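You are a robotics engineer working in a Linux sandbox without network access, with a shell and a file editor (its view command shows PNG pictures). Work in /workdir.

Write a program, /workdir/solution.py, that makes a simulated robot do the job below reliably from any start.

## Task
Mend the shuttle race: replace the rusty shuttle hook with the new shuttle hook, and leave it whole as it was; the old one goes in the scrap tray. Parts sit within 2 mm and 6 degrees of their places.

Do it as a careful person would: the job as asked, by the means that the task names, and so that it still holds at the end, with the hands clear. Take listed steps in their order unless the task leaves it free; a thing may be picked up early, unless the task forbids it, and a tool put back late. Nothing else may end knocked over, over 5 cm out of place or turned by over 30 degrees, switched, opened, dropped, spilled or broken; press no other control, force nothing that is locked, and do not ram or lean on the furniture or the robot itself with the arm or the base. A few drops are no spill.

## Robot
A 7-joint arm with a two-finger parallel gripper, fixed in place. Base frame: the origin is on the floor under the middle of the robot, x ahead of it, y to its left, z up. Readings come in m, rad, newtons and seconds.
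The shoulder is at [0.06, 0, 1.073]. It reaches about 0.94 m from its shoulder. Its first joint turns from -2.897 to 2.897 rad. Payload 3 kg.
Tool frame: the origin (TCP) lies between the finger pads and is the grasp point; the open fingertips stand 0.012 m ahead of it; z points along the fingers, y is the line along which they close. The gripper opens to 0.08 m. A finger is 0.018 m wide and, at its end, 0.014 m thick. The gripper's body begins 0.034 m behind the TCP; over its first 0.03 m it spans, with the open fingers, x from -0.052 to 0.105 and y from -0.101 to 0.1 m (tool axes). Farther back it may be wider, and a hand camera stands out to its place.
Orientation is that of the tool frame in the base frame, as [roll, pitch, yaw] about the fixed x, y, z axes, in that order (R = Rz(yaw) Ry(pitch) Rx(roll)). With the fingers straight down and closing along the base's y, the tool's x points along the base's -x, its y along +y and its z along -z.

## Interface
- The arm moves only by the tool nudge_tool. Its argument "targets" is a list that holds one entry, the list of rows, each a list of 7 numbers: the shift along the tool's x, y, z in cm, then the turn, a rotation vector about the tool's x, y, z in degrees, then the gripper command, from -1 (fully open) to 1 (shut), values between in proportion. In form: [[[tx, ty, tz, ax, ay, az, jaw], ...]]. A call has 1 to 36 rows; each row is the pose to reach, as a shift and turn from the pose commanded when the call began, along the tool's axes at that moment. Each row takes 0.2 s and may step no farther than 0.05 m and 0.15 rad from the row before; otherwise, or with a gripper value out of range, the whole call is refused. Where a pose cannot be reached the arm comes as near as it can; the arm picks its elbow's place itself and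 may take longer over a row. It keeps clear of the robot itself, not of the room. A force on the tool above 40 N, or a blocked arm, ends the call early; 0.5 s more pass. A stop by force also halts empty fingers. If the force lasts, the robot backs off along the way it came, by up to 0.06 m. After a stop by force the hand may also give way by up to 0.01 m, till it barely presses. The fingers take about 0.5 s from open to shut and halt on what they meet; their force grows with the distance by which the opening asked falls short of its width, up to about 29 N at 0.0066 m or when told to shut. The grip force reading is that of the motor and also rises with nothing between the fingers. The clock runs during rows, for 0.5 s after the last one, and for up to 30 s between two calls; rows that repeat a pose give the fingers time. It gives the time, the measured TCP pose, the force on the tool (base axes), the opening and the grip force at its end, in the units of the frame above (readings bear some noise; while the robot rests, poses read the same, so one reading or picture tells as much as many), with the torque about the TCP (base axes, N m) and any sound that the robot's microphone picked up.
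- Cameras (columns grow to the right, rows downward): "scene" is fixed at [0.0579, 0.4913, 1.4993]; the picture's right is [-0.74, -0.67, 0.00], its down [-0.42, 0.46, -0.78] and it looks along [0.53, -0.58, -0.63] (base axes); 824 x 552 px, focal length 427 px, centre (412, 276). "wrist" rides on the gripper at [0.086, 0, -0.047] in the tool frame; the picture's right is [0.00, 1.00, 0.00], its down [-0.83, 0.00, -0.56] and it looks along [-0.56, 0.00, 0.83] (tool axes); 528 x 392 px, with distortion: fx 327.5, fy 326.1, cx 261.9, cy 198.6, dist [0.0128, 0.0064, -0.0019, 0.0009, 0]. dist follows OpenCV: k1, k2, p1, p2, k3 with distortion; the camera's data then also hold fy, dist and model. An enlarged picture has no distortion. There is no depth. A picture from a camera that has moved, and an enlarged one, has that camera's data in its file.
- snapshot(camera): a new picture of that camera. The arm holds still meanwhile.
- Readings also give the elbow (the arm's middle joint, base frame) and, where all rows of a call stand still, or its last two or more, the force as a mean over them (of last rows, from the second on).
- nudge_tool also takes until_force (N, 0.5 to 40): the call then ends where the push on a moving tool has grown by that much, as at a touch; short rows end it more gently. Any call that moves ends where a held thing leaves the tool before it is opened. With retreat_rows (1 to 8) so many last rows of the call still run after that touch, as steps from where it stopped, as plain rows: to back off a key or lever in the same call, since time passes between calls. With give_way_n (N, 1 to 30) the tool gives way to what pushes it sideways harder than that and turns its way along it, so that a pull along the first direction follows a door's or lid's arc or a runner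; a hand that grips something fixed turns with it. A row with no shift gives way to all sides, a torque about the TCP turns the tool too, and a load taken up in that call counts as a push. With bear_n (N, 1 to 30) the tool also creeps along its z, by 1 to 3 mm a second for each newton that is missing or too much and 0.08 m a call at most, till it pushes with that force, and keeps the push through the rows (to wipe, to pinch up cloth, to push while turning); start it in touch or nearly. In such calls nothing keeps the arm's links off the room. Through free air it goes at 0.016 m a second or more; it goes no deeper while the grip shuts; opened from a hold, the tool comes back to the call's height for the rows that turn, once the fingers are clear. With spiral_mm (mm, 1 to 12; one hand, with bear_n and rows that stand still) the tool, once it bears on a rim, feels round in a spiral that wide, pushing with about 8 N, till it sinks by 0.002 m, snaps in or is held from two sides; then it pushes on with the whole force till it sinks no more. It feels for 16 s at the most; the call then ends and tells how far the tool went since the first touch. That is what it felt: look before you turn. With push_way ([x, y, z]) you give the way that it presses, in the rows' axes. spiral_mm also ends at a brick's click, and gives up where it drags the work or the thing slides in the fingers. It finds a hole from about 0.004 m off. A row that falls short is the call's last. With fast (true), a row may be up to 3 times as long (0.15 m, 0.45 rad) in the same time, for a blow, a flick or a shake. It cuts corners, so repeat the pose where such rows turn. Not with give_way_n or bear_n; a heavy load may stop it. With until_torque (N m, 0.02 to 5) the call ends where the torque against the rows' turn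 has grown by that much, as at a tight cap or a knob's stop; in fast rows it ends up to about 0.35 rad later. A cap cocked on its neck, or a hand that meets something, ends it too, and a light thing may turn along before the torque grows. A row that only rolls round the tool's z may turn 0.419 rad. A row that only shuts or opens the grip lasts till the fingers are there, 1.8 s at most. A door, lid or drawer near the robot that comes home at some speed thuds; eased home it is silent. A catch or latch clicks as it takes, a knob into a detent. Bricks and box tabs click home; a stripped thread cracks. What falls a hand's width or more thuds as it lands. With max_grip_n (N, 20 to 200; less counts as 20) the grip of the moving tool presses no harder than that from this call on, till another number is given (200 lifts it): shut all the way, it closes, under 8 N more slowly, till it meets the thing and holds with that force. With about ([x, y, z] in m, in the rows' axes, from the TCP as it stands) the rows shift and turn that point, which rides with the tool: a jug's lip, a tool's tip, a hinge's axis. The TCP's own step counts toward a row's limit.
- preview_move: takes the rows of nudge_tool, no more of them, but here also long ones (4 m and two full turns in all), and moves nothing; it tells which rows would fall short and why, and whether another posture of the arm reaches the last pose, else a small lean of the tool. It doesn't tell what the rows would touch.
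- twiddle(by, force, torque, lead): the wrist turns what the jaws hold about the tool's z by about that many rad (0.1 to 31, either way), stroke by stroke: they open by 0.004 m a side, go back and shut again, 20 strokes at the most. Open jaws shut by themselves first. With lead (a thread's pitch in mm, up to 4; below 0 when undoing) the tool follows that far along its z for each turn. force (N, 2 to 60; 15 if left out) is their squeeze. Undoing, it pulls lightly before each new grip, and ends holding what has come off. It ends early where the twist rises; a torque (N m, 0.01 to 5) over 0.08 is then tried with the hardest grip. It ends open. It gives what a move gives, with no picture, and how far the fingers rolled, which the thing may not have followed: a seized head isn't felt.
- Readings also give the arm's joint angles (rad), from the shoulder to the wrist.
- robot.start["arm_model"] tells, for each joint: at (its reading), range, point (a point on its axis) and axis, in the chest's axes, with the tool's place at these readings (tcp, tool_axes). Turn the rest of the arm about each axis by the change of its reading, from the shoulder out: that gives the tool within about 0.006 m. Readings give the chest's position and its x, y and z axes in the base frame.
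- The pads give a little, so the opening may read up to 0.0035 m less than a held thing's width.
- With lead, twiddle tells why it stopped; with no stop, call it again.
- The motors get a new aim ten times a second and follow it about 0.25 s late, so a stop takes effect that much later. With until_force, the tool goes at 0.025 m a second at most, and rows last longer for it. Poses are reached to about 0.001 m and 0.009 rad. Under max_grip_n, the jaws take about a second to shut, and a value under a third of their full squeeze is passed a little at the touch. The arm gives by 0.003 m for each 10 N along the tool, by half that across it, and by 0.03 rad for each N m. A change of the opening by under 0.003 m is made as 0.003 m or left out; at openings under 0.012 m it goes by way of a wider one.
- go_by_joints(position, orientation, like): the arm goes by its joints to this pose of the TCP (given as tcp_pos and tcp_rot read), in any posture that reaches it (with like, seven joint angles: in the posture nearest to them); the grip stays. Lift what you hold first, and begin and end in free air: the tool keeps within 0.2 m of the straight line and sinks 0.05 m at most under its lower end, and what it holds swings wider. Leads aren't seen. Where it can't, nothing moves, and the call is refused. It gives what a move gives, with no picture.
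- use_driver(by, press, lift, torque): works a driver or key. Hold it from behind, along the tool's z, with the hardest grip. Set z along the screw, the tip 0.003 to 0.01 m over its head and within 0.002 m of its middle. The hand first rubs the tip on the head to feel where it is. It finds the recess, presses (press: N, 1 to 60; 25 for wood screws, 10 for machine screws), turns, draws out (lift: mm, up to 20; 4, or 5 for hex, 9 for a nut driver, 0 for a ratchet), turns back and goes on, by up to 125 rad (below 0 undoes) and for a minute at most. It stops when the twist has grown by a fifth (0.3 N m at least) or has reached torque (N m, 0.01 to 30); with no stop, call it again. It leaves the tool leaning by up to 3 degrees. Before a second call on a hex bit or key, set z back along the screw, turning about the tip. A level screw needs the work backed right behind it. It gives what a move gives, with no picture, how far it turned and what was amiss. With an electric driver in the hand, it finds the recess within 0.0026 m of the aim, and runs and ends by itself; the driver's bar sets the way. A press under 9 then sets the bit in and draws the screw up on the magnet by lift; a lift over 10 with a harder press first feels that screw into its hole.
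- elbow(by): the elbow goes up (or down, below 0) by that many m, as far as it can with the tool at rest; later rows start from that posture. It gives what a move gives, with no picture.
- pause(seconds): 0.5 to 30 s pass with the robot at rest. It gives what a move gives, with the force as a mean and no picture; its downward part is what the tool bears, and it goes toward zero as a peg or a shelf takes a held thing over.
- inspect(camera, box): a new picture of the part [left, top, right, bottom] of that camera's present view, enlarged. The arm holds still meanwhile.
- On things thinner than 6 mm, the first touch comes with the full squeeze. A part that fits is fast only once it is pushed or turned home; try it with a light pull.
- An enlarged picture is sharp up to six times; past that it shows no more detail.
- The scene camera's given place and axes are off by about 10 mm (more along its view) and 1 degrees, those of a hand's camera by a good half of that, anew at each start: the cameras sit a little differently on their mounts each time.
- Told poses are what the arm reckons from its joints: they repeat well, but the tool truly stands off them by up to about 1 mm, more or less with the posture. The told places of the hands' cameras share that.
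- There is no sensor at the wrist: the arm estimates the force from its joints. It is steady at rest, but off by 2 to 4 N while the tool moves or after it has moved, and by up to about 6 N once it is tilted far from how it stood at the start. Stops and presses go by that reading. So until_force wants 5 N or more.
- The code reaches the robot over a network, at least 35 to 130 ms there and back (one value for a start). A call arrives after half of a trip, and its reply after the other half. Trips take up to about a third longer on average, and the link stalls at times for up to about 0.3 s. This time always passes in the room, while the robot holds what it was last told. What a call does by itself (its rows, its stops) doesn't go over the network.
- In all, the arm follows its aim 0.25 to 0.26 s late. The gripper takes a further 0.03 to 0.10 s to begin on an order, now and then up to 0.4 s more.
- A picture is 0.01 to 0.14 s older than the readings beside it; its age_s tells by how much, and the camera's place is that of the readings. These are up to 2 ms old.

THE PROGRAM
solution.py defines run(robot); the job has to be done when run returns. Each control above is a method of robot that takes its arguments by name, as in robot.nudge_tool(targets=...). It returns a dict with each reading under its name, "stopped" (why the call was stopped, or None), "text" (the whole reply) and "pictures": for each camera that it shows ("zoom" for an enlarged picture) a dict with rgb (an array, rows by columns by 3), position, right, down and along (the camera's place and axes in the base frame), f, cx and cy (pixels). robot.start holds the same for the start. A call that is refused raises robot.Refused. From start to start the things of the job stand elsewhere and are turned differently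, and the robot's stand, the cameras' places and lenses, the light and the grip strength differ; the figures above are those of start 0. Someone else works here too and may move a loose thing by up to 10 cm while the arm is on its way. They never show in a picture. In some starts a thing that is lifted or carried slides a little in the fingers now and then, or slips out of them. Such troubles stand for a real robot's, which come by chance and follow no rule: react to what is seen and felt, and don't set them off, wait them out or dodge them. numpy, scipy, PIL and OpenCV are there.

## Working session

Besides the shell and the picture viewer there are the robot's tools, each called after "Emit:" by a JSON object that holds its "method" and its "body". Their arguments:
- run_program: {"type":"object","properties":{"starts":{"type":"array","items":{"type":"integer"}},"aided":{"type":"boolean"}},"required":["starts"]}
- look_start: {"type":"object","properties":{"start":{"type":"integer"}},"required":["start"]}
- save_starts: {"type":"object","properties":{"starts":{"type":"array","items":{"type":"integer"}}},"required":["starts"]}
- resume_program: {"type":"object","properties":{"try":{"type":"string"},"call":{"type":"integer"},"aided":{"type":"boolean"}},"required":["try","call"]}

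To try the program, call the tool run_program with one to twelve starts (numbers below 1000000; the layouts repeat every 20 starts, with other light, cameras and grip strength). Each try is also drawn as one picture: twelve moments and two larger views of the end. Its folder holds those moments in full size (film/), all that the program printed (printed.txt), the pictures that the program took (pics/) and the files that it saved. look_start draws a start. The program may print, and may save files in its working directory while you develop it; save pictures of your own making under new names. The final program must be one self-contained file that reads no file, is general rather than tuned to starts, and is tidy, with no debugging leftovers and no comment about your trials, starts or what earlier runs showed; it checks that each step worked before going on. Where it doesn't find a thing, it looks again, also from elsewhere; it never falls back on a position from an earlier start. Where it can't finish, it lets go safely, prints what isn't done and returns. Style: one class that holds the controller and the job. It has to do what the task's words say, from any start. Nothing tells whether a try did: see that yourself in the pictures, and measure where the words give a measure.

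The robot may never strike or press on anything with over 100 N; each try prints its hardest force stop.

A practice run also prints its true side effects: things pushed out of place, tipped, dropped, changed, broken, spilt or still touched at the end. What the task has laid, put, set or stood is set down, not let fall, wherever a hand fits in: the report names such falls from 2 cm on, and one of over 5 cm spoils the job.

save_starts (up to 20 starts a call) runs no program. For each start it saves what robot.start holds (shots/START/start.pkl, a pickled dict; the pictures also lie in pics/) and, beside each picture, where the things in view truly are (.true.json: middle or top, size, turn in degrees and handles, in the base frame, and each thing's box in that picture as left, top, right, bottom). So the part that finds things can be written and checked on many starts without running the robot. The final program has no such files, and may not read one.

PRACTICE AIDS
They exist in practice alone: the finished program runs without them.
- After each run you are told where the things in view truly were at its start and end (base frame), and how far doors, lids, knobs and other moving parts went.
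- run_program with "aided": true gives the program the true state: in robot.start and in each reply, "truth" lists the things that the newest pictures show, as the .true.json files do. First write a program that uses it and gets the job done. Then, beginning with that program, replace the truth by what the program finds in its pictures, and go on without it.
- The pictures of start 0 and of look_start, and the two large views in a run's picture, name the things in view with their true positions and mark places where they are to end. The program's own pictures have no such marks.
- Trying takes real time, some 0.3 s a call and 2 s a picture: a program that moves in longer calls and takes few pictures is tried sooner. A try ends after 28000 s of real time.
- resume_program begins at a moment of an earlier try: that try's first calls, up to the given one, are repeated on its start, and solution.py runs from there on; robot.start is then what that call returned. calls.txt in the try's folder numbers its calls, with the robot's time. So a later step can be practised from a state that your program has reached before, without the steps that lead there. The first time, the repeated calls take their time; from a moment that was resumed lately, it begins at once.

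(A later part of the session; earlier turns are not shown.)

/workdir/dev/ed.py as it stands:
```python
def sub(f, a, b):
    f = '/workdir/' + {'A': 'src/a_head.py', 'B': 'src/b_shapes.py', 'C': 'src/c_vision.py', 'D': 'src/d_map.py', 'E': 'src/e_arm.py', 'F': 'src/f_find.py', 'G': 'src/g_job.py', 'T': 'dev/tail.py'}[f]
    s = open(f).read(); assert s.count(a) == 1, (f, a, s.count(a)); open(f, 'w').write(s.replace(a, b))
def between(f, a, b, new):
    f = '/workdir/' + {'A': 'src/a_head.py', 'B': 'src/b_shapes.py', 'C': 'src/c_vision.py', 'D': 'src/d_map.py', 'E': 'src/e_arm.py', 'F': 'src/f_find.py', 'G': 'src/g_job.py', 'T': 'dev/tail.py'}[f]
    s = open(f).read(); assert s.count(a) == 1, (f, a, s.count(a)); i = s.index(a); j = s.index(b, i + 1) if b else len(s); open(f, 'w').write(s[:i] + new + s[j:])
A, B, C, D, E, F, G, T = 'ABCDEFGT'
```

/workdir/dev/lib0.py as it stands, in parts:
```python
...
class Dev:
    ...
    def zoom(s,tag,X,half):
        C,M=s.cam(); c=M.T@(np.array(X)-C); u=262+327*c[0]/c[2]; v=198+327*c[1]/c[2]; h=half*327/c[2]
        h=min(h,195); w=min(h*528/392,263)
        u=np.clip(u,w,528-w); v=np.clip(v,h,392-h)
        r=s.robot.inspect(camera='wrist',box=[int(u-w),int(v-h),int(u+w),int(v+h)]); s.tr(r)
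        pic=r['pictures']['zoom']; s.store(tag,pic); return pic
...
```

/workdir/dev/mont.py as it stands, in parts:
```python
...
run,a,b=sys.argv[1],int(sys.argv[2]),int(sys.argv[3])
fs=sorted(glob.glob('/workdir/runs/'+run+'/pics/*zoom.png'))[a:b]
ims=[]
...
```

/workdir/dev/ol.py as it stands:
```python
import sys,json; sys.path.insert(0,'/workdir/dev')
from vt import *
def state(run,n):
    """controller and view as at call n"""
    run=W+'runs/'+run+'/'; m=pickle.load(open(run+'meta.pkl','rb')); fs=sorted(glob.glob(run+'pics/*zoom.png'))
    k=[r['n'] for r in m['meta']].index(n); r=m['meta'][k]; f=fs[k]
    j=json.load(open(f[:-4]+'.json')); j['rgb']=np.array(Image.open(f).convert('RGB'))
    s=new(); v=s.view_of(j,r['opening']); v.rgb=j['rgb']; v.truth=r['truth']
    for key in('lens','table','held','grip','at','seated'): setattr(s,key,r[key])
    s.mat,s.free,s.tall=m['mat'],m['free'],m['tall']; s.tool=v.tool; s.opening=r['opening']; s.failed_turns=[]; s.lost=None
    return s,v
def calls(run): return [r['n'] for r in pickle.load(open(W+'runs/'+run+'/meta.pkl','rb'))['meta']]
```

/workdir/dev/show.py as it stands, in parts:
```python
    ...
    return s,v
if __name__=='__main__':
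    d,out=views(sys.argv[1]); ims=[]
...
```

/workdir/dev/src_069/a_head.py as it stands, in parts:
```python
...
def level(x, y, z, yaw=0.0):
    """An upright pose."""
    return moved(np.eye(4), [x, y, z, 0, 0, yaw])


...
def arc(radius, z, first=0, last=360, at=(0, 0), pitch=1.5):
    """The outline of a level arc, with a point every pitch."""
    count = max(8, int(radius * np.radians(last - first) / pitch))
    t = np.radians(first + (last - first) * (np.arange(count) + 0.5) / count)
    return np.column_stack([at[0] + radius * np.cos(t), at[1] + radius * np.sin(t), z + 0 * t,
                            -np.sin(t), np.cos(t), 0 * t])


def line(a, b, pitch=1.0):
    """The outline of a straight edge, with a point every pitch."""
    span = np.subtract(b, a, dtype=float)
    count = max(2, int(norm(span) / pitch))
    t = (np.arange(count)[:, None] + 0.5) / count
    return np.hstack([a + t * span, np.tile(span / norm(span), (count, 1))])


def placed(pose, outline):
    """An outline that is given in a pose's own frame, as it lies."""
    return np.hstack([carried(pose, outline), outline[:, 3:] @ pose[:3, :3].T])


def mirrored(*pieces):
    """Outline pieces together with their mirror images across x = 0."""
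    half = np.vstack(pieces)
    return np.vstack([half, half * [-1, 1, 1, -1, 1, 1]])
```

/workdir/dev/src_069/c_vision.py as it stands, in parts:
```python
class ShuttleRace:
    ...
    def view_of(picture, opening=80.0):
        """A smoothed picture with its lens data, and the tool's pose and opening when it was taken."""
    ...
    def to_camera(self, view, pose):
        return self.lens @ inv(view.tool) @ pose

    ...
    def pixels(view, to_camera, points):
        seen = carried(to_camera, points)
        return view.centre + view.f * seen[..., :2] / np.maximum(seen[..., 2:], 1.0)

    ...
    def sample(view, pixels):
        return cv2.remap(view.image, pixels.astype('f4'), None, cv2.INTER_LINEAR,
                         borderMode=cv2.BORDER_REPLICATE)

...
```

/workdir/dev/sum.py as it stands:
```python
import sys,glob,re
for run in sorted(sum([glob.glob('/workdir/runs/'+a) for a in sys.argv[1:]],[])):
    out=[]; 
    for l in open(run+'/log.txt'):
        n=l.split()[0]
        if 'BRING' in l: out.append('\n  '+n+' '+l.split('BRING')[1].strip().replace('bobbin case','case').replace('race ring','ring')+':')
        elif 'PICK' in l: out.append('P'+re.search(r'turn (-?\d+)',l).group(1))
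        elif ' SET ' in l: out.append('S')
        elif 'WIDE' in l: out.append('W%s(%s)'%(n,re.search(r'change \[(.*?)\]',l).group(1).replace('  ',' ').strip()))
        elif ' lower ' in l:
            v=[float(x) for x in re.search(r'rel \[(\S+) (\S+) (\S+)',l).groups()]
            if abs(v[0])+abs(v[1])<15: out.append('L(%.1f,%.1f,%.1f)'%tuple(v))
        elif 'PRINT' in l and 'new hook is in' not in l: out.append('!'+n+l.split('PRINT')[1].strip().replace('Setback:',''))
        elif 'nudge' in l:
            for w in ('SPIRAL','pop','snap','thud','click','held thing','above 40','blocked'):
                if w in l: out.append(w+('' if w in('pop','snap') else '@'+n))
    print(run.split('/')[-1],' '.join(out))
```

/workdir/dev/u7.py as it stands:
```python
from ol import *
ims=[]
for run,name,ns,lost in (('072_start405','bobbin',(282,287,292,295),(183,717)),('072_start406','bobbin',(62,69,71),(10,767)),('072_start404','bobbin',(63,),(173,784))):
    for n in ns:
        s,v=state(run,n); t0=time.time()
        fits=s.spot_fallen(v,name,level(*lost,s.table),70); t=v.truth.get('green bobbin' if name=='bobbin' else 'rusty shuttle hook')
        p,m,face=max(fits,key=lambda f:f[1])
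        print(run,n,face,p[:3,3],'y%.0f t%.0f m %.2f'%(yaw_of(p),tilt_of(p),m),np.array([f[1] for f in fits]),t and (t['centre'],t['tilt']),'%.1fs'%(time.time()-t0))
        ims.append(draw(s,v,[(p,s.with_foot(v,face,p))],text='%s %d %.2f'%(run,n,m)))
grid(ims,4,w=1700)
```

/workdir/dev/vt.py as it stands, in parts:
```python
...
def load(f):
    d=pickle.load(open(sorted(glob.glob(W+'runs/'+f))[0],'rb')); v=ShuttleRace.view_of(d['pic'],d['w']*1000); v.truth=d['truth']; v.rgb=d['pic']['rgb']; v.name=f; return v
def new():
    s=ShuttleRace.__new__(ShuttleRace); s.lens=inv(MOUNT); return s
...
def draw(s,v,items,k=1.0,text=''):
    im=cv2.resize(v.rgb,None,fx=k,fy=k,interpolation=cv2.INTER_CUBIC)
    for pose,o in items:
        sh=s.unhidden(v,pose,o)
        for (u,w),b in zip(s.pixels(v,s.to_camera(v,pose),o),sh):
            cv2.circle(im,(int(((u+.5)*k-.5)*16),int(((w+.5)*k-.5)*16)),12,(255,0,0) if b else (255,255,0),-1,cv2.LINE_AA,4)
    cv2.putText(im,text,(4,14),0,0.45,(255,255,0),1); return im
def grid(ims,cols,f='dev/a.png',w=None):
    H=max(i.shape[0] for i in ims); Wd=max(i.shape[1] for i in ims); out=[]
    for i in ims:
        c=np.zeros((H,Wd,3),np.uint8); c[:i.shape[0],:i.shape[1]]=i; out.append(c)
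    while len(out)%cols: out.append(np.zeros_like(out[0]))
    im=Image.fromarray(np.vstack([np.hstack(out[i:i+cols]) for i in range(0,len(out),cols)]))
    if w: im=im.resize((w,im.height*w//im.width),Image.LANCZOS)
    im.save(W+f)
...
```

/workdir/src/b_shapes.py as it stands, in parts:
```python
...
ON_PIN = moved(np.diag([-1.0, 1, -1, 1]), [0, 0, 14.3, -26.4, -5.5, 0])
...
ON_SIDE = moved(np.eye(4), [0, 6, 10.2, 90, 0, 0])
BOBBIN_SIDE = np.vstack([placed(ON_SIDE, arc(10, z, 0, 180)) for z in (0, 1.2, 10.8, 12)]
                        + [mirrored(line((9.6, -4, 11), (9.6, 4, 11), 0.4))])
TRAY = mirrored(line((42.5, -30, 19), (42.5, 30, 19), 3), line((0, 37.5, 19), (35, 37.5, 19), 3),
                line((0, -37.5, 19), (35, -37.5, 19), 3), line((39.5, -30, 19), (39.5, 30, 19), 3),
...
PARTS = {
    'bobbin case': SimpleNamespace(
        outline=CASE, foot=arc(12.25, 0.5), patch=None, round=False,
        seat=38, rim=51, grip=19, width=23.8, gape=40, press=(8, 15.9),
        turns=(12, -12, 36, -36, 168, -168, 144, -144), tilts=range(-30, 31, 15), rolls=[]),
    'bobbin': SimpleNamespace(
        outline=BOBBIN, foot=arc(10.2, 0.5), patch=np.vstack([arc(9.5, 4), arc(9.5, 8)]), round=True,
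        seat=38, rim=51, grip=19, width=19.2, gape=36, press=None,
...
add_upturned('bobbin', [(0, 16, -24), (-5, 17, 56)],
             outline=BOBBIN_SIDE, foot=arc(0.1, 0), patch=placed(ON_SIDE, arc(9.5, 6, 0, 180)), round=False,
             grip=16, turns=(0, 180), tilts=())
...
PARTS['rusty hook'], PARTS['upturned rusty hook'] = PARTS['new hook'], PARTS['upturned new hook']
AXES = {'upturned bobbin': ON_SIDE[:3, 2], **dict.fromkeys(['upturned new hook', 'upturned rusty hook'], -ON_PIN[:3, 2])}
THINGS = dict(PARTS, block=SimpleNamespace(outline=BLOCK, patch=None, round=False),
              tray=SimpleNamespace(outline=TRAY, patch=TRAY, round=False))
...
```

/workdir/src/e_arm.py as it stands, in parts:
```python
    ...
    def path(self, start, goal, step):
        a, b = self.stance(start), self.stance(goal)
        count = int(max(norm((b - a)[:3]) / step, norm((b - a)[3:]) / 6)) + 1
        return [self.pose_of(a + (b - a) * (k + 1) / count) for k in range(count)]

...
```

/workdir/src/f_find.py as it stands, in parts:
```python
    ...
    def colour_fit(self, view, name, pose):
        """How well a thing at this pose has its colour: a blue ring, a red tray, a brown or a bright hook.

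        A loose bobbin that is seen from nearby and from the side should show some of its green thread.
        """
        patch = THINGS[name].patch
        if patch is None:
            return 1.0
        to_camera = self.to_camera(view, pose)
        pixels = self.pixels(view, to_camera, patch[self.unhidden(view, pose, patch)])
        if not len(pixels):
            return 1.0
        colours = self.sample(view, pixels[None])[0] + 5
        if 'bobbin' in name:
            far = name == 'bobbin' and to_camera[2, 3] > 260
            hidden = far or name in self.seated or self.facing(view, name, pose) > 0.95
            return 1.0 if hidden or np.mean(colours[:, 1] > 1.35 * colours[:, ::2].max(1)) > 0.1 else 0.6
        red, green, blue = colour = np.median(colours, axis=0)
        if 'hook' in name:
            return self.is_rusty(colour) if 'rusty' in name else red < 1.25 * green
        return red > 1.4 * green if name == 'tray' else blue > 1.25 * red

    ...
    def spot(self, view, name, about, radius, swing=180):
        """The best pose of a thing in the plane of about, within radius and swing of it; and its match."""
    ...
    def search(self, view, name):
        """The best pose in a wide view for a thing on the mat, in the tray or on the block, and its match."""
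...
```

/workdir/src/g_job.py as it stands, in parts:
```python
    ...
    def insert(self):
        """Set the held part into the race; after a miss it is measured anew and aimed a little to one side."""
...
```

Emit:
{"method": "resume_program", "body": {"try": "072_start405", "call": 273, "aided": true}}

```text
start 405: the program ran to its end; ended at 663 s after 142 calls; force stops 0; side effects: none; picture: runs/081_start405/film.png
truly, at the start (base frame, m): race block middle [0.105, 0.801, 0.804], turned 96.0 degrees; new shuttle hook middle [0.064, 0.67, 0.784], turned 61.0 degrees; race ring middle [0.105, 0.801, 0.816], turned 96.0 degrees; bobbin case middle [0.092, 0.8, 0.823], turned 96.0 degrees; rusty shuttle hook middle [0.101, 0.801, 0.82], turned 96.0 degrees; race scrap top [0.101, 0.567, 0.781], turned -170.0 degrees; thread spool middle [-0.104, 0.568, 0.809], turned -9.0 degrees; lid middle [-0.22, 0.565, 0.844], turned -90.0 degrees; thread spool middle [-0.104, 0.616, 0.809], turned -171.0 degrees; thread spool middle [-0.056, 0.616, 0.809], turned -88.0 degrees; small jar middle [-0.22, 0.565, 0.811], turned -90.0 degrees; thread spool middle [-0.104, 0.664, 0.809], turned -127.0 degrees; thread spool middle [-0.056, 0.664, 0.809], turned -136.0 degrees; spool rack middle [-0.08, 0.64, 0.798], turned -90.0 degrees; scrap tray middle [0.101, 0.567, 0.787], turned -170.0 degrees; button middle [-0.194, 0.637, 0.777], turned -87.0 degrees
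truly, at the end (base frame, m): race block middle [0.105, 0.801, 0.804], turned 96.0 degrees; new shuttle hook middle [0.101, 0.8, 0.82], turned 96.0 degrees; race ring middle [0.105, 0.801, 0.816], turned -24.0 degrees; bobbin case middle [0.093, 0.799, 0.823], turned 97.0 degrees; rusty shuttle hook middle [0.099, 0.566, 0.788], turned 85.0 degrees; race scrap top [0.101, 0.567, 0.781], turned -170.0 degrees; scrap tray middle [0.101, 0.567, 0.787], turned -170.0 degrees; thread spool middle [-0.056, 0.616, 0.809], turned -88.0 degrees; thread spool middle [-0.056, 0.664, 0.809], turned -136.0 degrees; thread spool middle [-0.056, 0.712, 0.809], turned 18.0 degrees; thread spool middle [-0.104, 0.568, 0.809], turned -9.0 degrees; thread spool middle [-0.104, 0.616, 0.809], turned -171.0 degrees; thread spool middle [-0.104, 0.664, 0.809], turned -127.0 degrees; spool rack middle [-0.08, 0.64, 0.798], turned -90.0 degrees; thread spool middle [-0.104, 0.712, 0.809], turned 135.0 degrees; lid middle [-0.22, 0.565, 0.844], turned -90.0 degrees
Setback: the upturned bobbin is not where it was.
Setback: the bobbin is not where it was.
Setback: the upturned bobbin is not where it was.
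Setback: the upturned bobbin is not where it was.
```

Emit:
{"method": "resume_program", "body": {"try": "072_start406", "call": 55, "aided": true}}

```text
start 406: the program ran to its end; ended at 168 s after 62 calls; force stops 0; side effects: none; picture: runs/082_start406/film.png
truly, at the start (base frame, m): race block middle [0.006, 0.767, 0.804], turned 100.0 degrees; new shuttle hook middle [0.09, 0.544, 0.784], turned 151.0 degrees; race ring middle [0.006, 0.767, 0.816], turned 100.0 degrees; bobbin case middle [-0.006, 0.765, 0.823], turned 100.0 degrees; rusty shuttle hook middle [0.002, 0.766, 0.82], turned 100.0 degrees; race scrap top [-0.006, 0.612, 0.781], turned 123.0 degrees; scrap tray middle [-0.006, 0.612, 0.787], turned 123.0 degrees; thread spool middle [-0.156, 0.616, 0.809], turned -88.0 degrees
truly, at the end (base frame, m): race block middle [0.006, 0.767, 0.804], turned 100.0 degrees; new shuttle hook middle [0.09, 0.544, 0.784], turned 151.0 degrees; green bobbin middle [0.087, 0.769, 0.783], turned -102.0 degrees; race ring middle [0.078, 0.64, 0.782], turned 175.0 degrees; bobbin case middle [0.068, 0.694, 0.785], turned 100.0 degrees; rusty shuttle hook middle [0.002, 0.766, 0.82], turned 101.0 degrees; race scrap top [-0.006, 0.612, 0.781], turned 123.0 degrees; scrap tray middle [-0.006, 0.612, 0.787], turned 123.0 degrees; thread spool middle [-0.156, 0.616, 0.809], turned -88.0 degrees; thread spool middle [-0.156, 0.664, 0.809], turned -136.0 degrees; thread spool middle [-0.156, 0.712, 0.809], turned 18.0 degrees; thread spool middle [-0.204, 0.568, 0.809], turned -9.0 degrees; thread spool middle [-0.204, 0.616, 0.809], turned -171.0 degrees; thread spool middle [-0.204, 0.664, 0.809], turned -127.0 degrees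; spool rack middle [-0.18, 0.64, 0.798], turned -90.0 degrees; thread spool middle [-0.204, 0.712, 0.809], turned 135.0 degrees
Setback: the bobbin is not where it was.
```

```bash
cd /workdir; grep -v nudge runs/081_start405/log.txt | grep -v -E "spot .* (block|tray) |bobbin (240|40|55|10|15) " | cut -c1-175 | sed -n 1,75p
```

```text
  0   0.0 STATE 072_start405/state258.pkl
  0   0.0 RECOVER bobbin
  3 381.9   look [116.5 624.0 1083.2 y-94.7 t0.3]
  5 383.5   look [140.2 576.9 1084.2 y-94.9 t0.2]
  7 386.1   look [80.0 582.3 1083.4 y-95.0 t0.2]
  9 390.5   look [182.5 713.5 890.8 y-10.1 t0.1]
  9 390.5  tipped 9 bobbin 70 [188.1 728.8 799.0 y-12.6 t0.7] m 0.37 TRUE [212.0 701.0 773.0 y-64.0 t90]
  9 390.5  spot 9 upturned bobbin 70 [209.4 702.4 771.4 y-65.4 t0.0] m 0.64  TRUE [212.0 701.0 773.0 y-64.0 t90]
  9 390.5 BRING bobbin race
 11 394.7   look [210.2 701.1 856.7 y24.9 t0.1]
 11 394.7  spot 11 upturned bobbin 20 [209.5 700.2 771.3 y-63.5 t0.0] m 0.49  TRUE [212.0 701.0 773.0 y-64.0 t90]
 11 394.7  tipped 11 bobbin 20 [219.1 705.0 787.3 y-64.6 t17.0] m 0.35 TRUE [212.0 701.0 773.0 y-64.0 t90]
 11 394.7  spot 11 upturned bobbin 20 [209.6 700.2 771.4 y-63.3 t0.0] m 0.49  TRUE [212.0 701.0 773.0 y-64.0 t90]
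 11 394.7 PRINT Setback: the upturned bobbin is not where it was.
 11 394.7 RECOVER upturned bobbin
 14 402.1   look [119.9 673.3 1083.9 y-95.1 t0.2]
 16 404.2   look [105.9 528.9 1084.2 y-95.0 t0.2]
 18 410.0   look [188.1 712.9 890.8 y170.2 t0.3]
 18 410.0  tipped 18 bobbin 70 [175.8 732.6 791.0 y-16.6 t28.8] m 0.59 TRUE [212.0 701.0 773.0 y-64.0 t90]
 18 410.0  spot 18 upturned bobbin 70 [227.5 701.2 771.4 y-68.9 t0.0] m 0.30  TRUE [212.0 701.0 773.0 y-64.0 t90]
 20 416.6   look [183.1 719.7 892.0 y-99.9 t0.1]
 20 416.6  tipped 20 bobbin 70 [178.6 738.6 780.6 y-14.4 t32.6] m 0.53 TRUE [212.0 701.0 773.0 y-64.0 t90]
 20 416.6  spot 20 upturned bobbin 70 [234.5 699.7 771.5 y-1.8 t0.0] m 0.25  TRUE [212.0 701.0 773.0 y-64.0 t90]
 23 425.9   look [103.0 799.7 872.7 y56.7 t6.1]
 23 425.9  spot 23 bobbin 20 [109.5 807.0 809.5 y0.0 t0.0] m 0.18 rel [7.0 -6.7 38.0 y-96.1 t0.0] 
 23 425.9  tipped 23 bobbin 20 [107.4 806.7 819.6 y-1.9 t19.0] m 0.41 
 23 425.9  spot 23 upturned bobbin 20 [84.1 787.2 771.5 y167.3 t0.0] m 0.21  
 23 425.9 PRINT Setback: the bobbin is not where it was.
 23 425.9 RECOVER bobbin
 27 435.4   look [181.3 701.9 1084.4 y-94.8 t0.4]
 29 438.0   look [37.9 560.2 1083.3 y-94.8 t0.1]
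 31 443.9   look [188.4 712.6 892.5 y169.9 t0.2]
 31 443.9  tipped 31 bobbin 70 [175.2 734.0 791.6 y-14.2 t27.1] m 0.61 TRUE [212.0 701.0 773.0 y-64.0 t90]
 31 443.9  spot 31 upturned bobbin 70 [215.6 701.2 771.5 y115.1 t0.0] m 0.69  TRUE [212.0 701.0 773.0 y-64.0 t90]
 33 451.1   look [183.5 719.9 890.8 y-99.5 t0.1]
 33 451.1  tipped 33 bobbin 70 [178.3 739.2 779.6 y-14.2 t32.0] m 0.55 TRUE [212.0 701.0 773.0 y-64.0 t90]
 33 451.1  spot 33 upturned bobbin 70 [213.0 704.7 771.4 y117.1 t0.0] m 0.67  TRUE [212.0 701.0 773.0 y-64.0 t90]
 35 458.4   look [211.7 695.9 856.6 y24.8 t0.1]
 35 458.4  spot 35 upturned bobbin 20 [209.6 700.1 771.4 y116.5 t0.0] m 0.48  TRUE [212.0 701.0 773.0 y-64.0 t90]
 35 458.4  tipped 35 bobbin 20 [206.8 699.2 769.8 y116.2 t20.6] m 0.39 TRUE [212.0 701.0 773.0 y-64.0 t90]
 35 458.4  spot 35 upturned bobbin 20 [209.6 700.1 771.4 y116.6 t0.0] m 0.48  TRUE [212.0 701.0 773.0 y-64.0 t90]
 35 458.4 PRINT Setback: the upturned bobbin is not where it was.
 35 458.4 RECOVER upturned bobbin
 38 465.9   look [62.3 711.3 1084.1 y-94.9 t0.3]
 40 468.5   look [179.1 548.6 1083.6 y-94.7 t0.1]
 42 474.4   look [187.8 712.3 891.7 y169.8 t0.5]
 42 474.4  tipped 42 bobbin 70 [175.3 733.8 791.3 y-13.0 t27.2] m 0.60 TRUE [212.0 701.0 773.0 y-64.0 t90]
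 42 474.4  spot 42 upturned bobbin 70 [215.6 701.0 771.5 y115.4 t0.0] m 0.70  TRUE [212.0 701.0 773.0 y-64.0 t90]
 44 481.2   look [181.8 719.7 890.9 y-99.6 t0.3]
 44 481.2  tipped 44 bobbin 70 [178.5 739.3 779.9 y-14.5 t34.5] m 0.55 TRUE [212.0 701.0 773.0 y-64.0 t90]
 44 481.2  spot 44 upturned bobbin 70 [212.9 704.7 771.4 y117.1 t0.0] m 0.68  TRUE [212.0 701.0 773.0 y-64.0 t90]
 46 488.3   look [212.5 695.3 856.5 y25.3 t0.3]
 46 488.3  spot 46 upturned bobbin 20 [209.7 700.2 771.4 y116.4 t0.0] m 0.49  TRUE [212.0 701.0 773.0 y-64.0 t90]
 46 488.3  tipped 46 bobbin 20 [209.4 701.0 772.3 y116.1 t25.2] m 0.38 TRUE [212.0 701.0 773.0 y-64.0 t90]
 46 488.3  spot 46 upturned bobbin 20 [209.8 700.2 771.4 y116.8 t0.0] m 0.49  TRUE [212.0 701.0 773.0 y-64.0 t90]
 46 488.3 PRINT Setback: the upturned bobbin is not where it was.
 46 488.3 RECOVER upturned bobbin
 49 495.9   look [115.2 622.5 1084.4 y-95.1 t0.5]
 51 497.6   look [139.9 576.6 1082.5 y-94.8 t0.4]
 53 503.6   look [187.1 712.6 890.8 y170.0 t0.2]
 53 503.6  tipped 53 bobbin 70 [176.5 732.6 790.1 y-14.9 t29.0] m 0.59 TRUE [212.0 701.0 773.0 y-64.0 t90]
 53 503.6  spot 53 upturned bobbin 70 [180.8 733.6 771.4 y-84.1 t0.0] m 0.30  TRUE [212.0 701.0 773.0 y-64.0 t90]
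 55 510.5   look [183.2 719.4 891.6 y-99.9 t0.2]
 55 510.5  tipped 55 bobbin 70 [178.8 739.1 780.2 y-19.0 t34.0] m 0.53 TRUE [212.0 701.0 773.0 y-64.0 t90]
 55 510.5  spot 55 upturned bobbin 70 [213.1 704.8 771.4 y117.1 t0.0] m 0.66  TRUE [212.0 701.0 773.0 y-64.0 t90]
 57 515.2   look [214.9 703.7 857.2 y-152.7 t0.2]
 57 515.2  spot 57 upturned bobbin 20 [215.2 703.0 771.3 y116.5 t0.0] m 0.52  TRUE [212.0 701.0 773.0 y-64.0 t90]
 57 515.2  tipped 57 bobbin 20 [214.7 688.4 791.9 y116.9 t19.8] m 0.36 TRUE [212.0 701.0 773.0 y-64.0 t90]
 57 515.2  spot 57 upturned bobbin 20 [215.2 703.0 771.4 y116.5 t0.0] m 0.52  TRUE [212.0 701.0 773.0 y-64.0 t90]
 57 515.2 PICK upturned bobbin [215.2 703.0 787.3 y-153.5 t0.0] turn 180 room 9.0 reach 63.0
 62 522.3   look [217.0 702.9 786.6 y-153.2 t0.1]
 62 522.3  hold 62  upturned bobbin grip [ 1.31 -0.02 14.62] change [-0.18 -0.02 -0.6 ] [-0.    0.04 -0.52] m 0.65 [215.8 702.2 771.9 y117.0 t0.1] TRUE [213.0 700.0 773.0 y-62
 64 526.6 TURN upturned bobbin
 68 546.0   look [159.6 662.1 848.1 y-24.0 t0.2]
 68 546.0  hold 68  upturned bobbin grip [ 1.31  0.02 14.63] change [-0.01  0.04  0.02] [ 0.    0.31 -0.31] m 0.72 [160.8 661.5 833.5 y-113.5 t0.5] TRUE [164.0 660.0 835.0 y67
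```

Emit:
{"method": "resume_program", "body": {"try": "072_start404", "call": 115, "aided": true}}

```text
start 404: the program ran to its end; ended at 202 s after 31 calls; force stops 0; side effects: none; picture: runs/083_start404/film.png
truly, at the start (base frame, m): race block middle [0.165, 0.789, 0.804], turned 112.0 degrees; new shuttle hook middle [0.219, 0.667, 0.784], turned -26.0 degrees; race ring middle [0.165, 0.789, 0.816], turned 112.0 degrees; bobbin case middle [0.153, 0.785, 0.823], turned 112.0 degrees; rusty shuttle hook middle [0.161, 0.788, 0.82], turned 112.0 degrees; race scrap top [0.11, 0.633, 0.781], turned 90.0 degrees; lid middle [-0.17, 0.615, 0.844], turned -90.0 degrees; small jar middle [-0.17, 0.615, 0.811], turned -90.0 degrees; thread spool middle [-0.054, 0.618, 0.809], turned -9.0 degrees; thread spool middle [-0.054, 0.666, 0.809], turned -171.0 degrees; button middle [-0.18, 0.688, 0.777], turned -40.0 degrees; button middle [-0.144, 0.687, 0.777], turned -87.0 degrees; thread spool middle [-0.006, 0.666, 0.809], turned -88.0 degrees; thread spool middle [-0.054, 0.714, 0.809], turned -127.0 degrees; button middle [-0.142, 0.721, 0.777], turned -76.0 degrees; button middle [-0.182, 0.725, 0.777], turned -67.0 degrees
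truly, at the end (base frame, m): race block middle [0.165, 0.789, 0.804], turned 112.0 degrees; new shuttle hook middle [0.161, 0.787, 0.82], turned 113.0 degrees; green bobbin middle [0.247, 0.741, 0.783], turned -42.0 degrees; race ring middle [0.188, 0.617, 0.782], turned 138.0 degrees; bobbin case middle [0.089, 0.728, 0.785], turned 110.0 degrees; rusty shuttle hook middle [0.12, 0.621, 0.79], turned -92.0 degrees; race scrap top [0.11, 0.633, 0.781], turned 90.0 degrees; scrap tray middle [0.11, 0.633, 0.787], turned 90.0 degrees; thread spool middle [-0.006, 0.666, 0.809], turned -88.0 degrees; thread spool middle [-0.006, 0.714, 0.809], turned -136.0 degrees; thread spool middle [-0.054, 0.618, 0.809], turned -9.0 degrees; thread spool middle [-0.054, 0.666, 0.809], turned -171.0 degrees; thread spool middle [-0.006, 0.762, 0.809], turned 18.0 degrees; thread spool middle [-0.054, 0.714, 0.809], turned -127.0 degrees; spool rack middle [-0.03, 0.69, 0.798], turned -90.0 degrees; thread spool middle [-0.054, 0.762, 0.809], turned 135.0 degrees
```

Emit:
{"method": "resume_program", "body": {"try": "072_start400", "call": 134, "aided": true}}

```text
start 400: the program ran to its end; ended at 353 s after 93 calls; force stops 0; side effects: none; picture: runs/084_start400/film.png
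truly, at the start (base frame, m): race block middle [0.713, 0.443, 0.804], turned 74.0 degrees; new shuttle hook middle [0.785, 0.524, 0.784], turned 152.0 degrees; race ring middle [0.713, 0.443, 0.816], turned 74.0 degrees; bobbin case middle [0.701, 0.446, 0.823], turned 74.0 degrees; race scrap top [0.636, 0.325, 0.781], turned -72.0 degrees; scrap tray middle [0.636, 0.325, 0.787], turned -72.0 degrees; thread spool middle [0.434, 0.511, 0.809], turned -54.0 degrees; thread spool middle [0.502, 0.511, 0.809], turned -133.0 degrees; thread spool middle [0.468, 0.545, 0.809], turned 144.0 degrees; thread spool middle [0.536, 0.545, 0.809], turned 179.0 degrees; spool rack middle [0.502, 0.545, 0.798], turned -135.0 degrees
truly, at the end (base frame, m): race block middle [0.714, 0.444, 0.804], turned 74.0 degrees; new shuttle hook middle [0.71, 0.445, 0.82], turned 74.0 degrees; green bobbin middle [0.625, 0.44, 0.783], turned 74.0 degrees; race ring middle [0.714, 0.444, 0.816], turned 73.0 degrees; bobbin case middle [0.55, 0.422, 0.785], turned 89.0 degrees; rusty shuttle hook middle [0.633, 0.326, 0.788], turned 74.0 degrees; race scrap top [0.636, 0.325, 0.781], turned -72.0 degrees; scrap tray middle [0.636, 0.325, 0.787], turned -72.0 degrees; thread spool middle [0.502, 0.511, 0.809], turned -133.0 degrees; thread spool middle [0.536, 0.545, 0.809], turned 179.0 degrees; thread spool middle [0.434, 0.511, 0.809], turned -54.0 degrees; thread spool middle [0.468, 0.545, 0.809], turned 144.0 degrees; thread spool middle [0.57, 0.579, 0.809], turned -27.0 degrees; thread spool middle [0.502, 0.579, 0.809], turned -172.0 degrees; spool rack middle [0.502, 0.545, 0.798], turned -135.0 degrees; thread spool middle [0.536, 0.612, 0.809], turned 90.0 degrees
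```

```bash
cd /workdir/dev; cat > u8.py <<'E'
from ol import *
run='081_start405'; m=pickle.load(open(W+'runs/'+run+'/meta.pkl','rb')); fs=sorted(glob.glob(W+'runs/'+run+'/pics/*zoom.png')); print(len(fs),len(m['meta']))
def st(n):
    k=[r['n'] for r in m['meta']].index(n); r=m['meta'][k]; f=fs[len(fs)-len(m['meta'])+k]
    j=json.load(open(f[:-4]+'.json')); j['rgb']=np.array(Image.open(f).convert('RGB'))
    s=new(); v=s.view_of(j,r['opening']); v.rgb=j['rgb']
    for key in('lens','table','held','grip','at','seated'): setattr(s,key,r[key])
    return s,v,r
if __name__=='__main__':
  ims=[]
  for n in (11,57,62,68):
    s,v,r=st(n); p=[f[1] for f in r['fits'] if f[0]=='upturned bobbin'][0]
    c=s.pixels(v,s.to_camera(v,p),np.array([[0,0,10.]]))[0]*3; c=np.clip(c.astype(int),220,[528*3-220,392*3-220])
    for items in ([],[(p,BOBBIN_SIDE)]):
        ims.append(draw(s,v,items,3)[c[1]-220:c[1]+220,c[0]-220:c[0]+220])
  grid(ims,4,w=1500)
E
python3 u8.py
```

```text
42 41
```

View /workdir/dev/a.png

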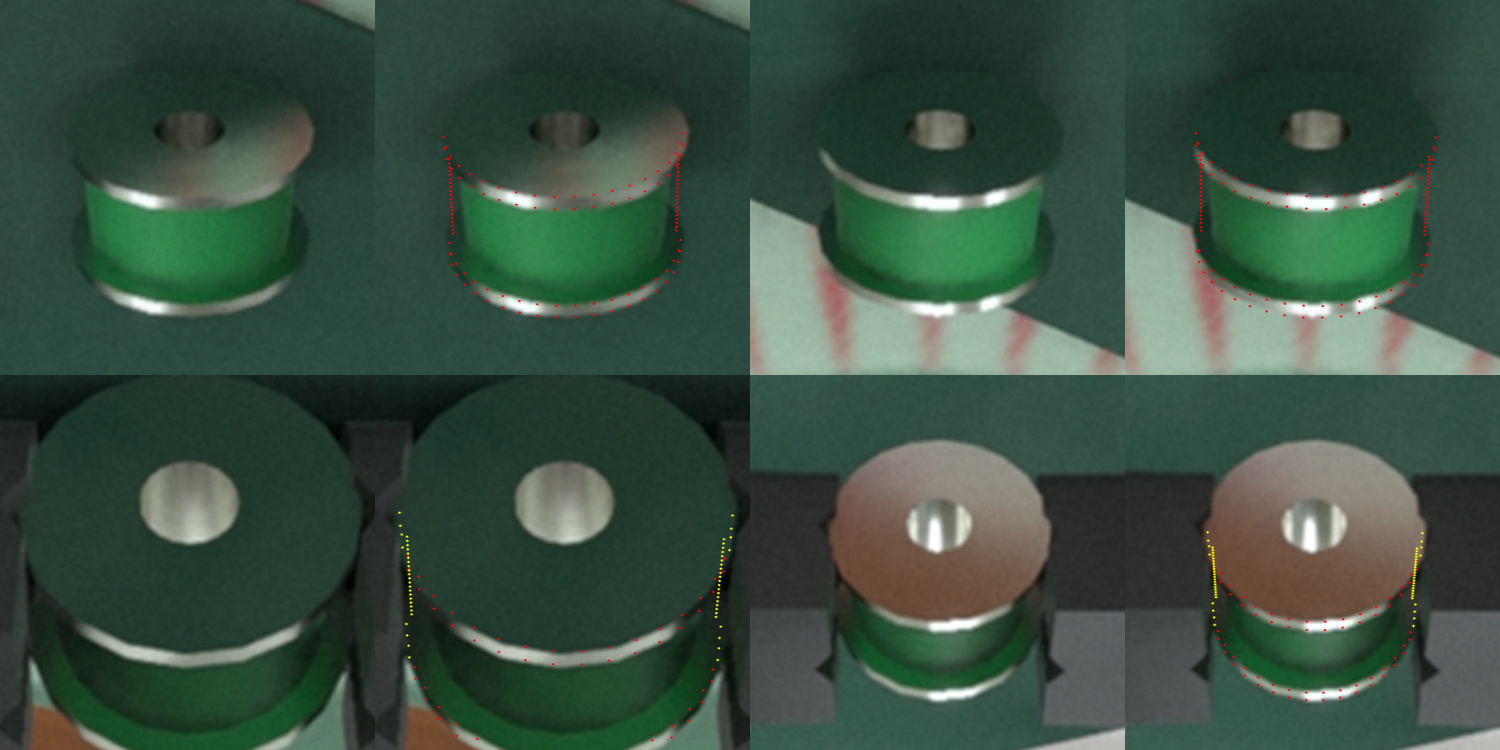

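```bash
cd /workdir; python3 - <<'E'
import sys; sys.path.insert(0,'dev')
from ed import *
between(B,"BOBBIN_SIDE =","TRAY = mirrored(",'''BOBBIN_SIDE = np.vstack([*(placed(ON_SIDE, arc(10.2, z, 20, 160, pitch=1)) for z in (0, 1.2, 10.8, 12)),
                         mirrored(line((8.6, -3.5, 10.5), (8.6, 3.5, 10.5), 0.4))])
''')
sub(B,"patch=placed(ON_SIDE, arc(9.5, 6, 0, 180))","patch=placed(ON_SIDE, arc(8.6, 6, 0, 180))")
sub(B,"AXES = {'upturned bobbin': ON_SIDE[:3, 2], **dict.fromkeys(['upturned new hook', 'upturned rusty hook'], -ON_PIN[:3, 2])}\n",
      "AXES = {'upturned bobbin': ON_SIDE[:3, 2], 'upturned new hook': -ON_PIN[:3, 2], 'upturned rusty hook': -ON_PIN[:3, 2]}\n")
E
cd dev; cat > u9.py <<'E'
from u8 import *
for n in (9,11,18,20,31,33,35,53,55,57):
    s,v,r=st(n); p,mm=s.spot(v,'upturned bobbin',level(183,717,s.table) if n not in(11,35,57) else level(212,700,s.table),70 if n not in(11,35,57) else 20); print(n,xyz(p),'%.2f'%mm)
s,v,r=st(3); s.mat=m['mat']
for n in (3,5,7,14,16,27,29,38,40):
    s,v,r=st(n); s.mat=m['mat']; p,mm=s.search(v,'upturned bobbin'); p2,m2=s.search(v,'bobbin'); print('wide',n,xyz(p),'%.2f'%mm,xyz(p2),'%.2f'%m2)
E
python3 u9.py; cd ..; grep -v nudge runs/081_start405/log.txt | grep -v -E "spot .* (block|tray) " | cut -c1-175 | sed -n '/TURN/,$p' | head -24;  grep -v nudge runs/082_start406/log.txt | grep -v -E "spot .* (block|tray) |bobbin (240|40|55|10|15) " | cut -c1-175 | head -40
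```

```text
42 41
9 [209.77 701.86 771.43 -64.  ] 0.76
11 [209.77 700.32 771.39 116.72] 0.58
18 [215.01 701.56 771.45 117.35] 0.67
20 [228.18 662.5  771.47  91.11] 0.18
31 [215.12 701.83 771.46 117.82] 0.67
33 [228.22 655.96 771.47 -89.81] 0.18
35 [209.76 700.16 771.39 116.21] 0.58
53 [215.36 701.82 771.46 117.49] 0.67
55 [228.09 656.28 771.48 -89.44] 0.18
57 [215.06 702.82 771.38 116.08] 0.62
wide 3 [109.06 760.87 795.44   2.55] 0.43 [108.13 762.85 795.46 -12.61] 0.56
wide 5 [109.98 758.79 795.45   1.68] 0.44 [ 99.32 798.8  809.45 -12.61] 0.55
wide 7 [109.81 815.06 795.45 160.96] 0.45 [105.27 794.79 809.47 -12.61] 0.60
wide 14 [ 109.02  763.61  795.45 -172.74] 0.40 [127.58 599.65 775.46   0.  ] 0.58
wide 16 [ 72.87 806.73 795.45  93.12] 0.41 [104.33 803.66 809.47   0.  ] 0.64
wide 27 [110.93 764.98 795.45   8.24] 0.43 [110.29 764.99 795.45   0.  ] 0.60
wide 29 [110.36 813.58 795.45 154.66] 0.47 [106.57 784.22 822.46   0.  ] 0.58
wide 38 [113.32 805.4  822.47 144.92] 0.42 [107.27 765.1  795.46   0.  ] 0.55
wide 40 [111.45 757.93 795.45   4.35] 0.45 [104.29 803.87 809.46   0.  ] 0.56
 64 526.6 TURN upturned bobbin
 68 546.0   look [159.6 662.1 848.1 y-24.0 t0.2]
 68 546.0  hold 68  upturned bobbin grip [ 1.31  0.02 14.63] change [-0.01  0.04  0.02] [ 0.    0.31 -0.31] m 0.72 [160.8 661.5 833.5 y-113.5 t0.5] TRUE [164.0 660.0 835.0 y67
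 68 546.0 SET upturned bobbin [166.0 662.0 771.5 y-113.9 t0.0] room 15.0 reach 129.3
 71 550.4  lower upturned bobbin True rel [-145.7 -45.0 -38.0 y150.3 t0.1]
 86 582.8   look [168.0 660.8 856.2 y173.9 t0.3]
 86 582.8  spot 86 bobbin 20 [169.8 659.9 771.6 y-113.7 t0.0] m 0.77  TRUE [167.0 660.0 777.0 y102.0 t180]
 86 582.8 PICK bobbin [169.8 659.9 790.6 y174.3 t0.0] turn 18 room 15.0 reach 27.8
 90 587.4   look [171.5 658.3 791.3 y174.4 t0.3]
 90 587.4  hold 90  bobbin grip [ 1.71 -0.09 18.31] change [-0.23 -0.09 -1.36] [-0.   -0.01  0.  ] m 0.91 [169.9 658.4 773.0 y-113.7 t0.0] TRUE [167.0 658.0 778.0 y102.0 t180]
 97 602.9   look [99.0 798.6 852.1 y24.1 t0.4]
 97 602.9  hold 97  bobbin grip [ 1.65 -0.07 18.44] change [-0.06  0.02  0.13] [-0.    0.23  0.  ] m 0.87 [100.4 799.3 833.6 y96.1 t0.3] TRUE [103.0 800.0 839.0 y-48.0 t180]
 99 604.2   look [100.6 800.2 844.2 y24.1 t0.3]
 99 604.2  hold 99  bobbin grip [ 1.63 -0.08 18.45] change [-0.02 -0.01  0.01] [-0.   -0.12  0.  ] m 0.89 [102.1 800.9 825.8 y96.1 t0.2] TRUE [104.0 802.0 831.0 y-48.0 t180]
101 605.2   look [100.4 799.4 844.4 y24.2 t0.3]
101 605.2  hold 101  bobbin grip [ 1.61 -0.09 18.45] change [-0.02 -0.01  0.  ] [-0.   -0.05  0.  ] m 0.88 [101.8 800.0 825.9 y96.1 t0.2] TRUE [104.0 801.0 831.0 y-48.0 t179]
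102 608.3  lower bobbin True rel [1.5 -2.7 0.4 y-0.1 t0.1]
106 612.0   look [100.2 798.8 873.2 y24.0 t0.1]
106 612.0  spot 106 bobbin 20 [102.1 800.3 809.7 y96.1 t0.0] m 0.89 rel [0.4 0.2 38.2 y0.0 t0.0] TRUE [104.0 801.0 815.0 y-48.0 t180]
106 612.0 BRING bobbin case race
108 614.0   look [173.1 735.8 857.1 y-5.4 t0.2]
108 614.0  spot 108 bobbin case 20 [172.8 734.0 771.2 y96.2 t0.0] m 0.78  TRUE [175.2 733.3 777.0 y96.0 t0]
108 614.0 PICK bobbin case [172.8 734.0 790.2 y-5.8 t0.0] turn -12 room 14.6 reach 60.9
113 620.1   look [171.0 734.5 790.4 y-5.8 t0.4]
  0   0.0 STATE 072_start406/state42.pkl
  0   0.0 RECOVER bobbin
  3  74.8   look [25.2 614.5 1090.3 y-86.7 t0.4]
  5  76.4   look [57.7 574.8 1089.3 y-86.6 t0.2]
  7  79.5   look [-2.1 571.3 1090.1 y-86.9 t0.1]
  9  84.2   look [10.0 768.1 896.6 y3.8 t0.2]
  9  84.2  tipped 9 bobbin 70 [10.5 768.1 825.2 y-17.7 t56.7] m 0.95 TRUE [14.0 769.0 815.0 y100.0 t57]
  9  84.2  spot 9 upturned bobbin 70 [-25.6 773.7 777.5 y-91.1 t0.0] m 0.42  TRUE [14.0 769.0 815.0 y100.0 t57]
  9  84.2 BRING bobbin mat
 11  87.7   look [29.0 770.1 883.0 y4.8 t11.8]
 11  87.7  spot 11 bobbin 20 [10.9 768.3 824.7 y-15.8 t56.5] m 0.92 rel [0.5 -5.1 47.2 y-115.9 t56.5] TRUE [14.0 769.0 815.0 y100.0 t57]
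 11  87.7  tipped 11 bobbin 20 [10.9 768.3 824.8 y-18.6 t56.6] m 0.93 TRUE [14.0 769.0 815.0 y100.0 t57]
 11  87.7  spot 11 upturned bobbin 20 [-7.6 756.2 777.5 y137.4 t0.0] m 0.25 rel [-8.1 15.3 -0.0 y37.2 t0.0] TRUE [14.0 769.0 815.0 y100.0 t57]
 13  90.5   look [28.7 769.7 881.5 y-6.7 t27.6]
 13  90.5  spot 13 bobbin 20 [11.0 768.3 824.4 y-17.1 t57.1] m 0.95 rel [0.5 -5.1 46.9 y-117.3 t57.1] TRUE [14.0 769.0 815.0 y100.0 t57]
 13  90.5  tipped 13 bobbin 20 [11.0 768.3 824.4 y-28.0 t57.2] m 0.95 TRUE [14.0 769.0 815.0 y100.0 t57]
 13  90.5  spot 13 upturned bobbin 20 [-0.5 765.9 777.4 y176.9 t0.0] m 0.21 rel [0.2 6.7 -0.1 y76.7 t0.0] TRUE [14.0 769.0 815.0 y100.0 t57]
 14  93.1 PICK bobbin [29.6 770.0 836.5 y4.8 t12.1] turn 112 room 3.1 reach 31.3
 19  98.6   look [30.1 770.2 835.9 y5.0 t12.1]
 19  98.6  hold 19  bobbin grip [-16.39  -0.16  15.21] change [ 0.02 -0.16 -0.  ] [-0. -0. -0.] m 0.97 [11.0 768.6 824.4 y-17.1 t57.1] TRUE [14.0 769.0 814.0 y101.0 t57]
 26 112.2   look [87.4 768.2 861.6 y157.4 t44.8]
 26 112.2  hold 26  bobbin grip [-16.3   -0.15  14.94] change [ 0.09  0.01 -0.27] [ 0.  -0.5  0. ] m 0.81 [88.3 767.7 839.5 y145.0 t0.7] TRUE [87.0 768.0 838.0 y-102.0 t0]
 26 112.2 SET bobbin [88.0 768.0 777.5 y145.2 t0.0] room 10.1 reach 3.4
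 29 116.5  lower bobbin True rel [-13.1 -80.9 -37.2 y45.0 t0.3]
 33 123.0   look [87.2 768.3 862.3 y-142.7 t0.2]
 33 123.0  spot 33 bobbin 20 [86.8 768.6 777.7 y145.1 t0.0] m 0.49  TRUE [87.0 769.0 777.0 y-102.0 t0]
 33 123.0  tipped 33 bobbin 20 [81.8 765.8 784.1 y144.9 t4.6] m 0.54 TRUE [87.0 769.0 777.0 y-102.0 t0]
 33 123.0  spot 33 upturned bobbin 20 [84.7 767.3 777.4 y118.7 t0.0] m 0.23  TRUE [87.0 769.0 777.0 y-102.0 t0]
 33 123.0 PRINT Setback: the bobbin is not where it was.
 33 123.0 RECOVER bobbin
 37 130.1   look [23.1 662.9 1089.0 y-86.9 t0.2]
 39 132.4   look [31.1 523.5 1090.5 y-86.4 t0.1]
 41 137.7   look [86.9 767.3 860.3 y0.9 t0.4]
 41 137.7  spot 41 bobbin 20 [87.9 768.1 777.5 y145.1 t0.0] m 0.92  TRUE [87.0 769.0 777.0 y-102.0 t0]
 41 137.7 BRING race ring mat
 43 139.4   look [5.8 766.3 869.9 y-19.8 t0.4]
 43 139.4  spot 43 race ring 20 [6.8 766.3 811.8 y100.3 t0.0] m 0.86 rel [0.0 -0.1 34.0 y0.0 t0.0] TRUE [6.0 767.0 811.0 y100.0 t0]
 43 139.4 PICK race ring [6.8 766.3 825.3 y-19.7 t0.0] turn -30 room 10.0 reach 38.4
 48 145.4   look [7.4 765.9 825.2 y-19.7 t0.3]
 48 145.4  hold 48  race ring grip [-0.56 -0.01 13.75] change [ 0.12 -0.01  0.35] [ 0.    0.02 -0.  ] m 0.84 [6.9 766.2 811.4 y100.3 t0.0] TRUE [6.0 767.0 811.0 y100.0 t0]
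```

```bash
cd /workdir/dev; cat > u9.py <<'E'
import u8
from u8 import *
run='082_start406'; u8.m=pickle.load(open(W+'runs/'+run+'/meta.pkl','rb')); u8.fs=sorted(glob.glob(W+'runs/'+run+'/pics/*zoom.png'))
ims=[]
for n in (33,41):
    s,v,r=st(n); p=r['fits'][0][1]; P=PARTS['bobbin'].patch
    c=s.sample(v,s.pixels(v,s.to_camera(v,p),P)[None])[0]+5; q=c[:,1]/c[:,::2].max(1); print(n,np.percentile(q,[50,70,80,90,100]),c[q.argmax()],v.image[20,20])
    ims.append(draw(s,v,[(p,P)]))
grid(ims,2)
E
python3 u9.py
```

```text
42 41
33 [1.   1.   1.01 1.12 1.29] [68.2  87.99 63.21] [38.18 62.56 48.99]
41 [0.95 1.33 1.79 1.82 1.87] [35.02 78.92 42.11] [72.4  98.62 79.88]
```

View /workdir/dev/a.png

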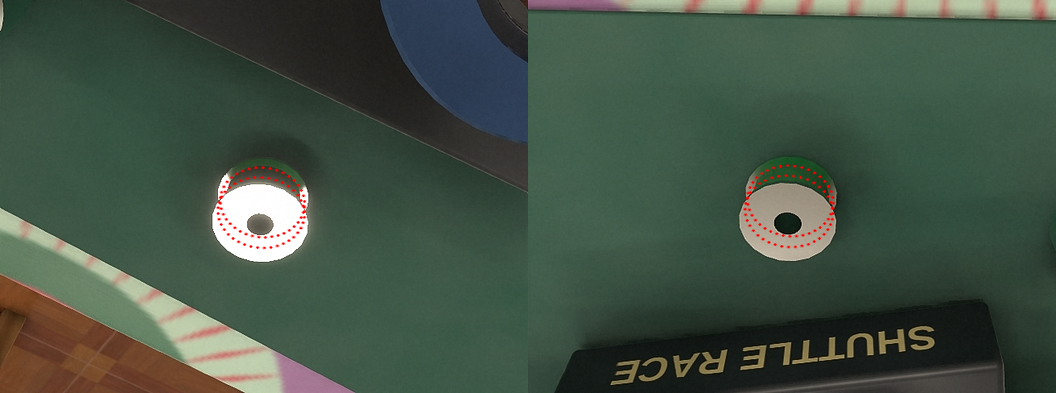

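```bash
cd /workdir; python3 - <<'E'
import sys; sys.path.insert(0,'dev')
from ed import *
sub(B,"patch=np.vstack([arc(9.5, 4), arc(9.5, 8)])","patch=np.vstack([arc(9.3, z) for z in (1.5, 5, 8)])")
sub(F,"> 0.1 else 0.6","> 0.06 else 0.7")
E
cd dev; python3 u9.py; python3 u7.py; cd ..; python3 dev/sum.py '072_start407' | cut -c1-500; grep -E "PRINT|TURN|SLIDE" runs/072_start407/log.txt | head -12 | cut -c1-150
```

```text
42 41
33 [1.   1.   1.03 1.23 1.63] [50.25 81.82 50.15] [38.18 62.56 48.99]
41 [0.97 1.55 1.78 1.85 2.14] [26.1  84.97 39.77] [72.4  98.62 79.88]
072_start405 282 upturned bobbin [209.72 701.7  771.44] y-64 t0 m 0.77 [0.45 0.77] ([0.212, 0.701, 0.787], 90) 2.1s
072_start405 287 upturned bobbin [211.38 699.88 771.39] y114 t0 m 0.71 [0.54 0.71] ([0.212, 0.701, 0.787], 90) 2.1s
072_start405 292 bobbin [173.05 732.81 788.36] y-0 t7 m 0.60 [0.6  0.36] ([0.212, 0.701, 0.787], 90) 2.1s
072_start405 295 upturned bobbin [209.88 700.85 771.41] y-63 t0 m 0.65 [0.42 0.65] ([0.212, 0.701, 0.787], 90) 2.1s
072_start406 62 bobbin [  9.72 767.14 824.71] y-13 t57 m 0.87 [0.87 0.33] ([0.014, 0.769, 0.827], 57) 2.2s
072_start406 69 bobbin [ 56.51 708.82 802.08] y-0 t1 m 0.46 [0.46 0.37] ([0.014, 0.769, 0.827], 57) 2.1s
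072_start406 71 bobbin [  9.66 767.93 824.56] y-13 t57 m 0.78 [0.78 0.3 ] ([0.014, 0.769, 0.827], 57) 2.1s
072_start404 63 bobbin [170.85 784.5  825.1 ] y5 t38 m 0.88 [0.88 0.23] ([0.173, 0.784, 0.828], 37) 2.2s
072_start407 
  23 case mat: P-12 pop S 
  42 bobbin mat: P-18 !57DROP bobbin 0.22 rel [-38.2 -12.3 62.1 y-0.0 t0.1] TRUE [204.0 737.0 801.0 y90.0 t11] !57 dropped. P-162 S 
  83 ring mat: P-30 pop !98DROP race ring 0.28 rel [-43.5 -31.4 61.7 y-30.1 t0.2] TRUE [222.0 728.0 773.0 y54.0 t36] !98 dropped. P-90 S 
  128 rusty hook tray: P-0 W139(-0.14 0.07 0.05) S 
  147 new hook race: P30 !160DROP new hook 0.46 rel [-52.7 -49.9 62.3 y-76.4 t0.0] TRUE [247.8 750.6 764.0 y-98.0 t153] !160 dropped. P-12 !180 there is no room on the mat for the upturned new hook. !180 there is no room on the mat for the upturned new hook. !180 there is no room on the mat for the upturned new hook. !180 there is no room on the mat for the upturned new hook. !180 there is no room on the mat for the upturned new hook. !180 there is no room on the mat for the upturned new hook. !
 57  71.0 PRINT DROP bobbin 0.22 rel [-38.2 -12.3 62.1 y-0.0 t0.1] TRUE [204.0 737.0 801.0 y90.0 t11]
 57  71.0 PRINT Setback: dropped.
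 98 131.9 PRINT DROP race ring 0.28 rel [-43.5 -31.4 61.7 y-30.1 t0.2] TRUE [222.0 728.0 773.0 y54.0 t36]
 98 131.9 PRINT Setback: dropped.
160 234.3 PRINT DROP new hook 0.46 rel [-52.7 -49.9 62.3 y-76.4 t0.0] TRUE [247.8 750.6 764.0 y-98.0 t153]
160 234.3 PRINT Setback: dropped.
180 288.7 TURN upturned new hook
180 288.7 PRINT Setback: there is no room on the mat for the upturned new hook.
180 288.7 PRINT Setback: there is no room on the mat for the upturned new hook.
180 288.7 PRINT Setback: there is no room on the mat for the upturned new hook.
180 288.7 PRINT Setback: there is no room on the mat for the upturned new hook.
180 288.7 PRINT Setback: there is no room on the mat for the upturned new hook.
```

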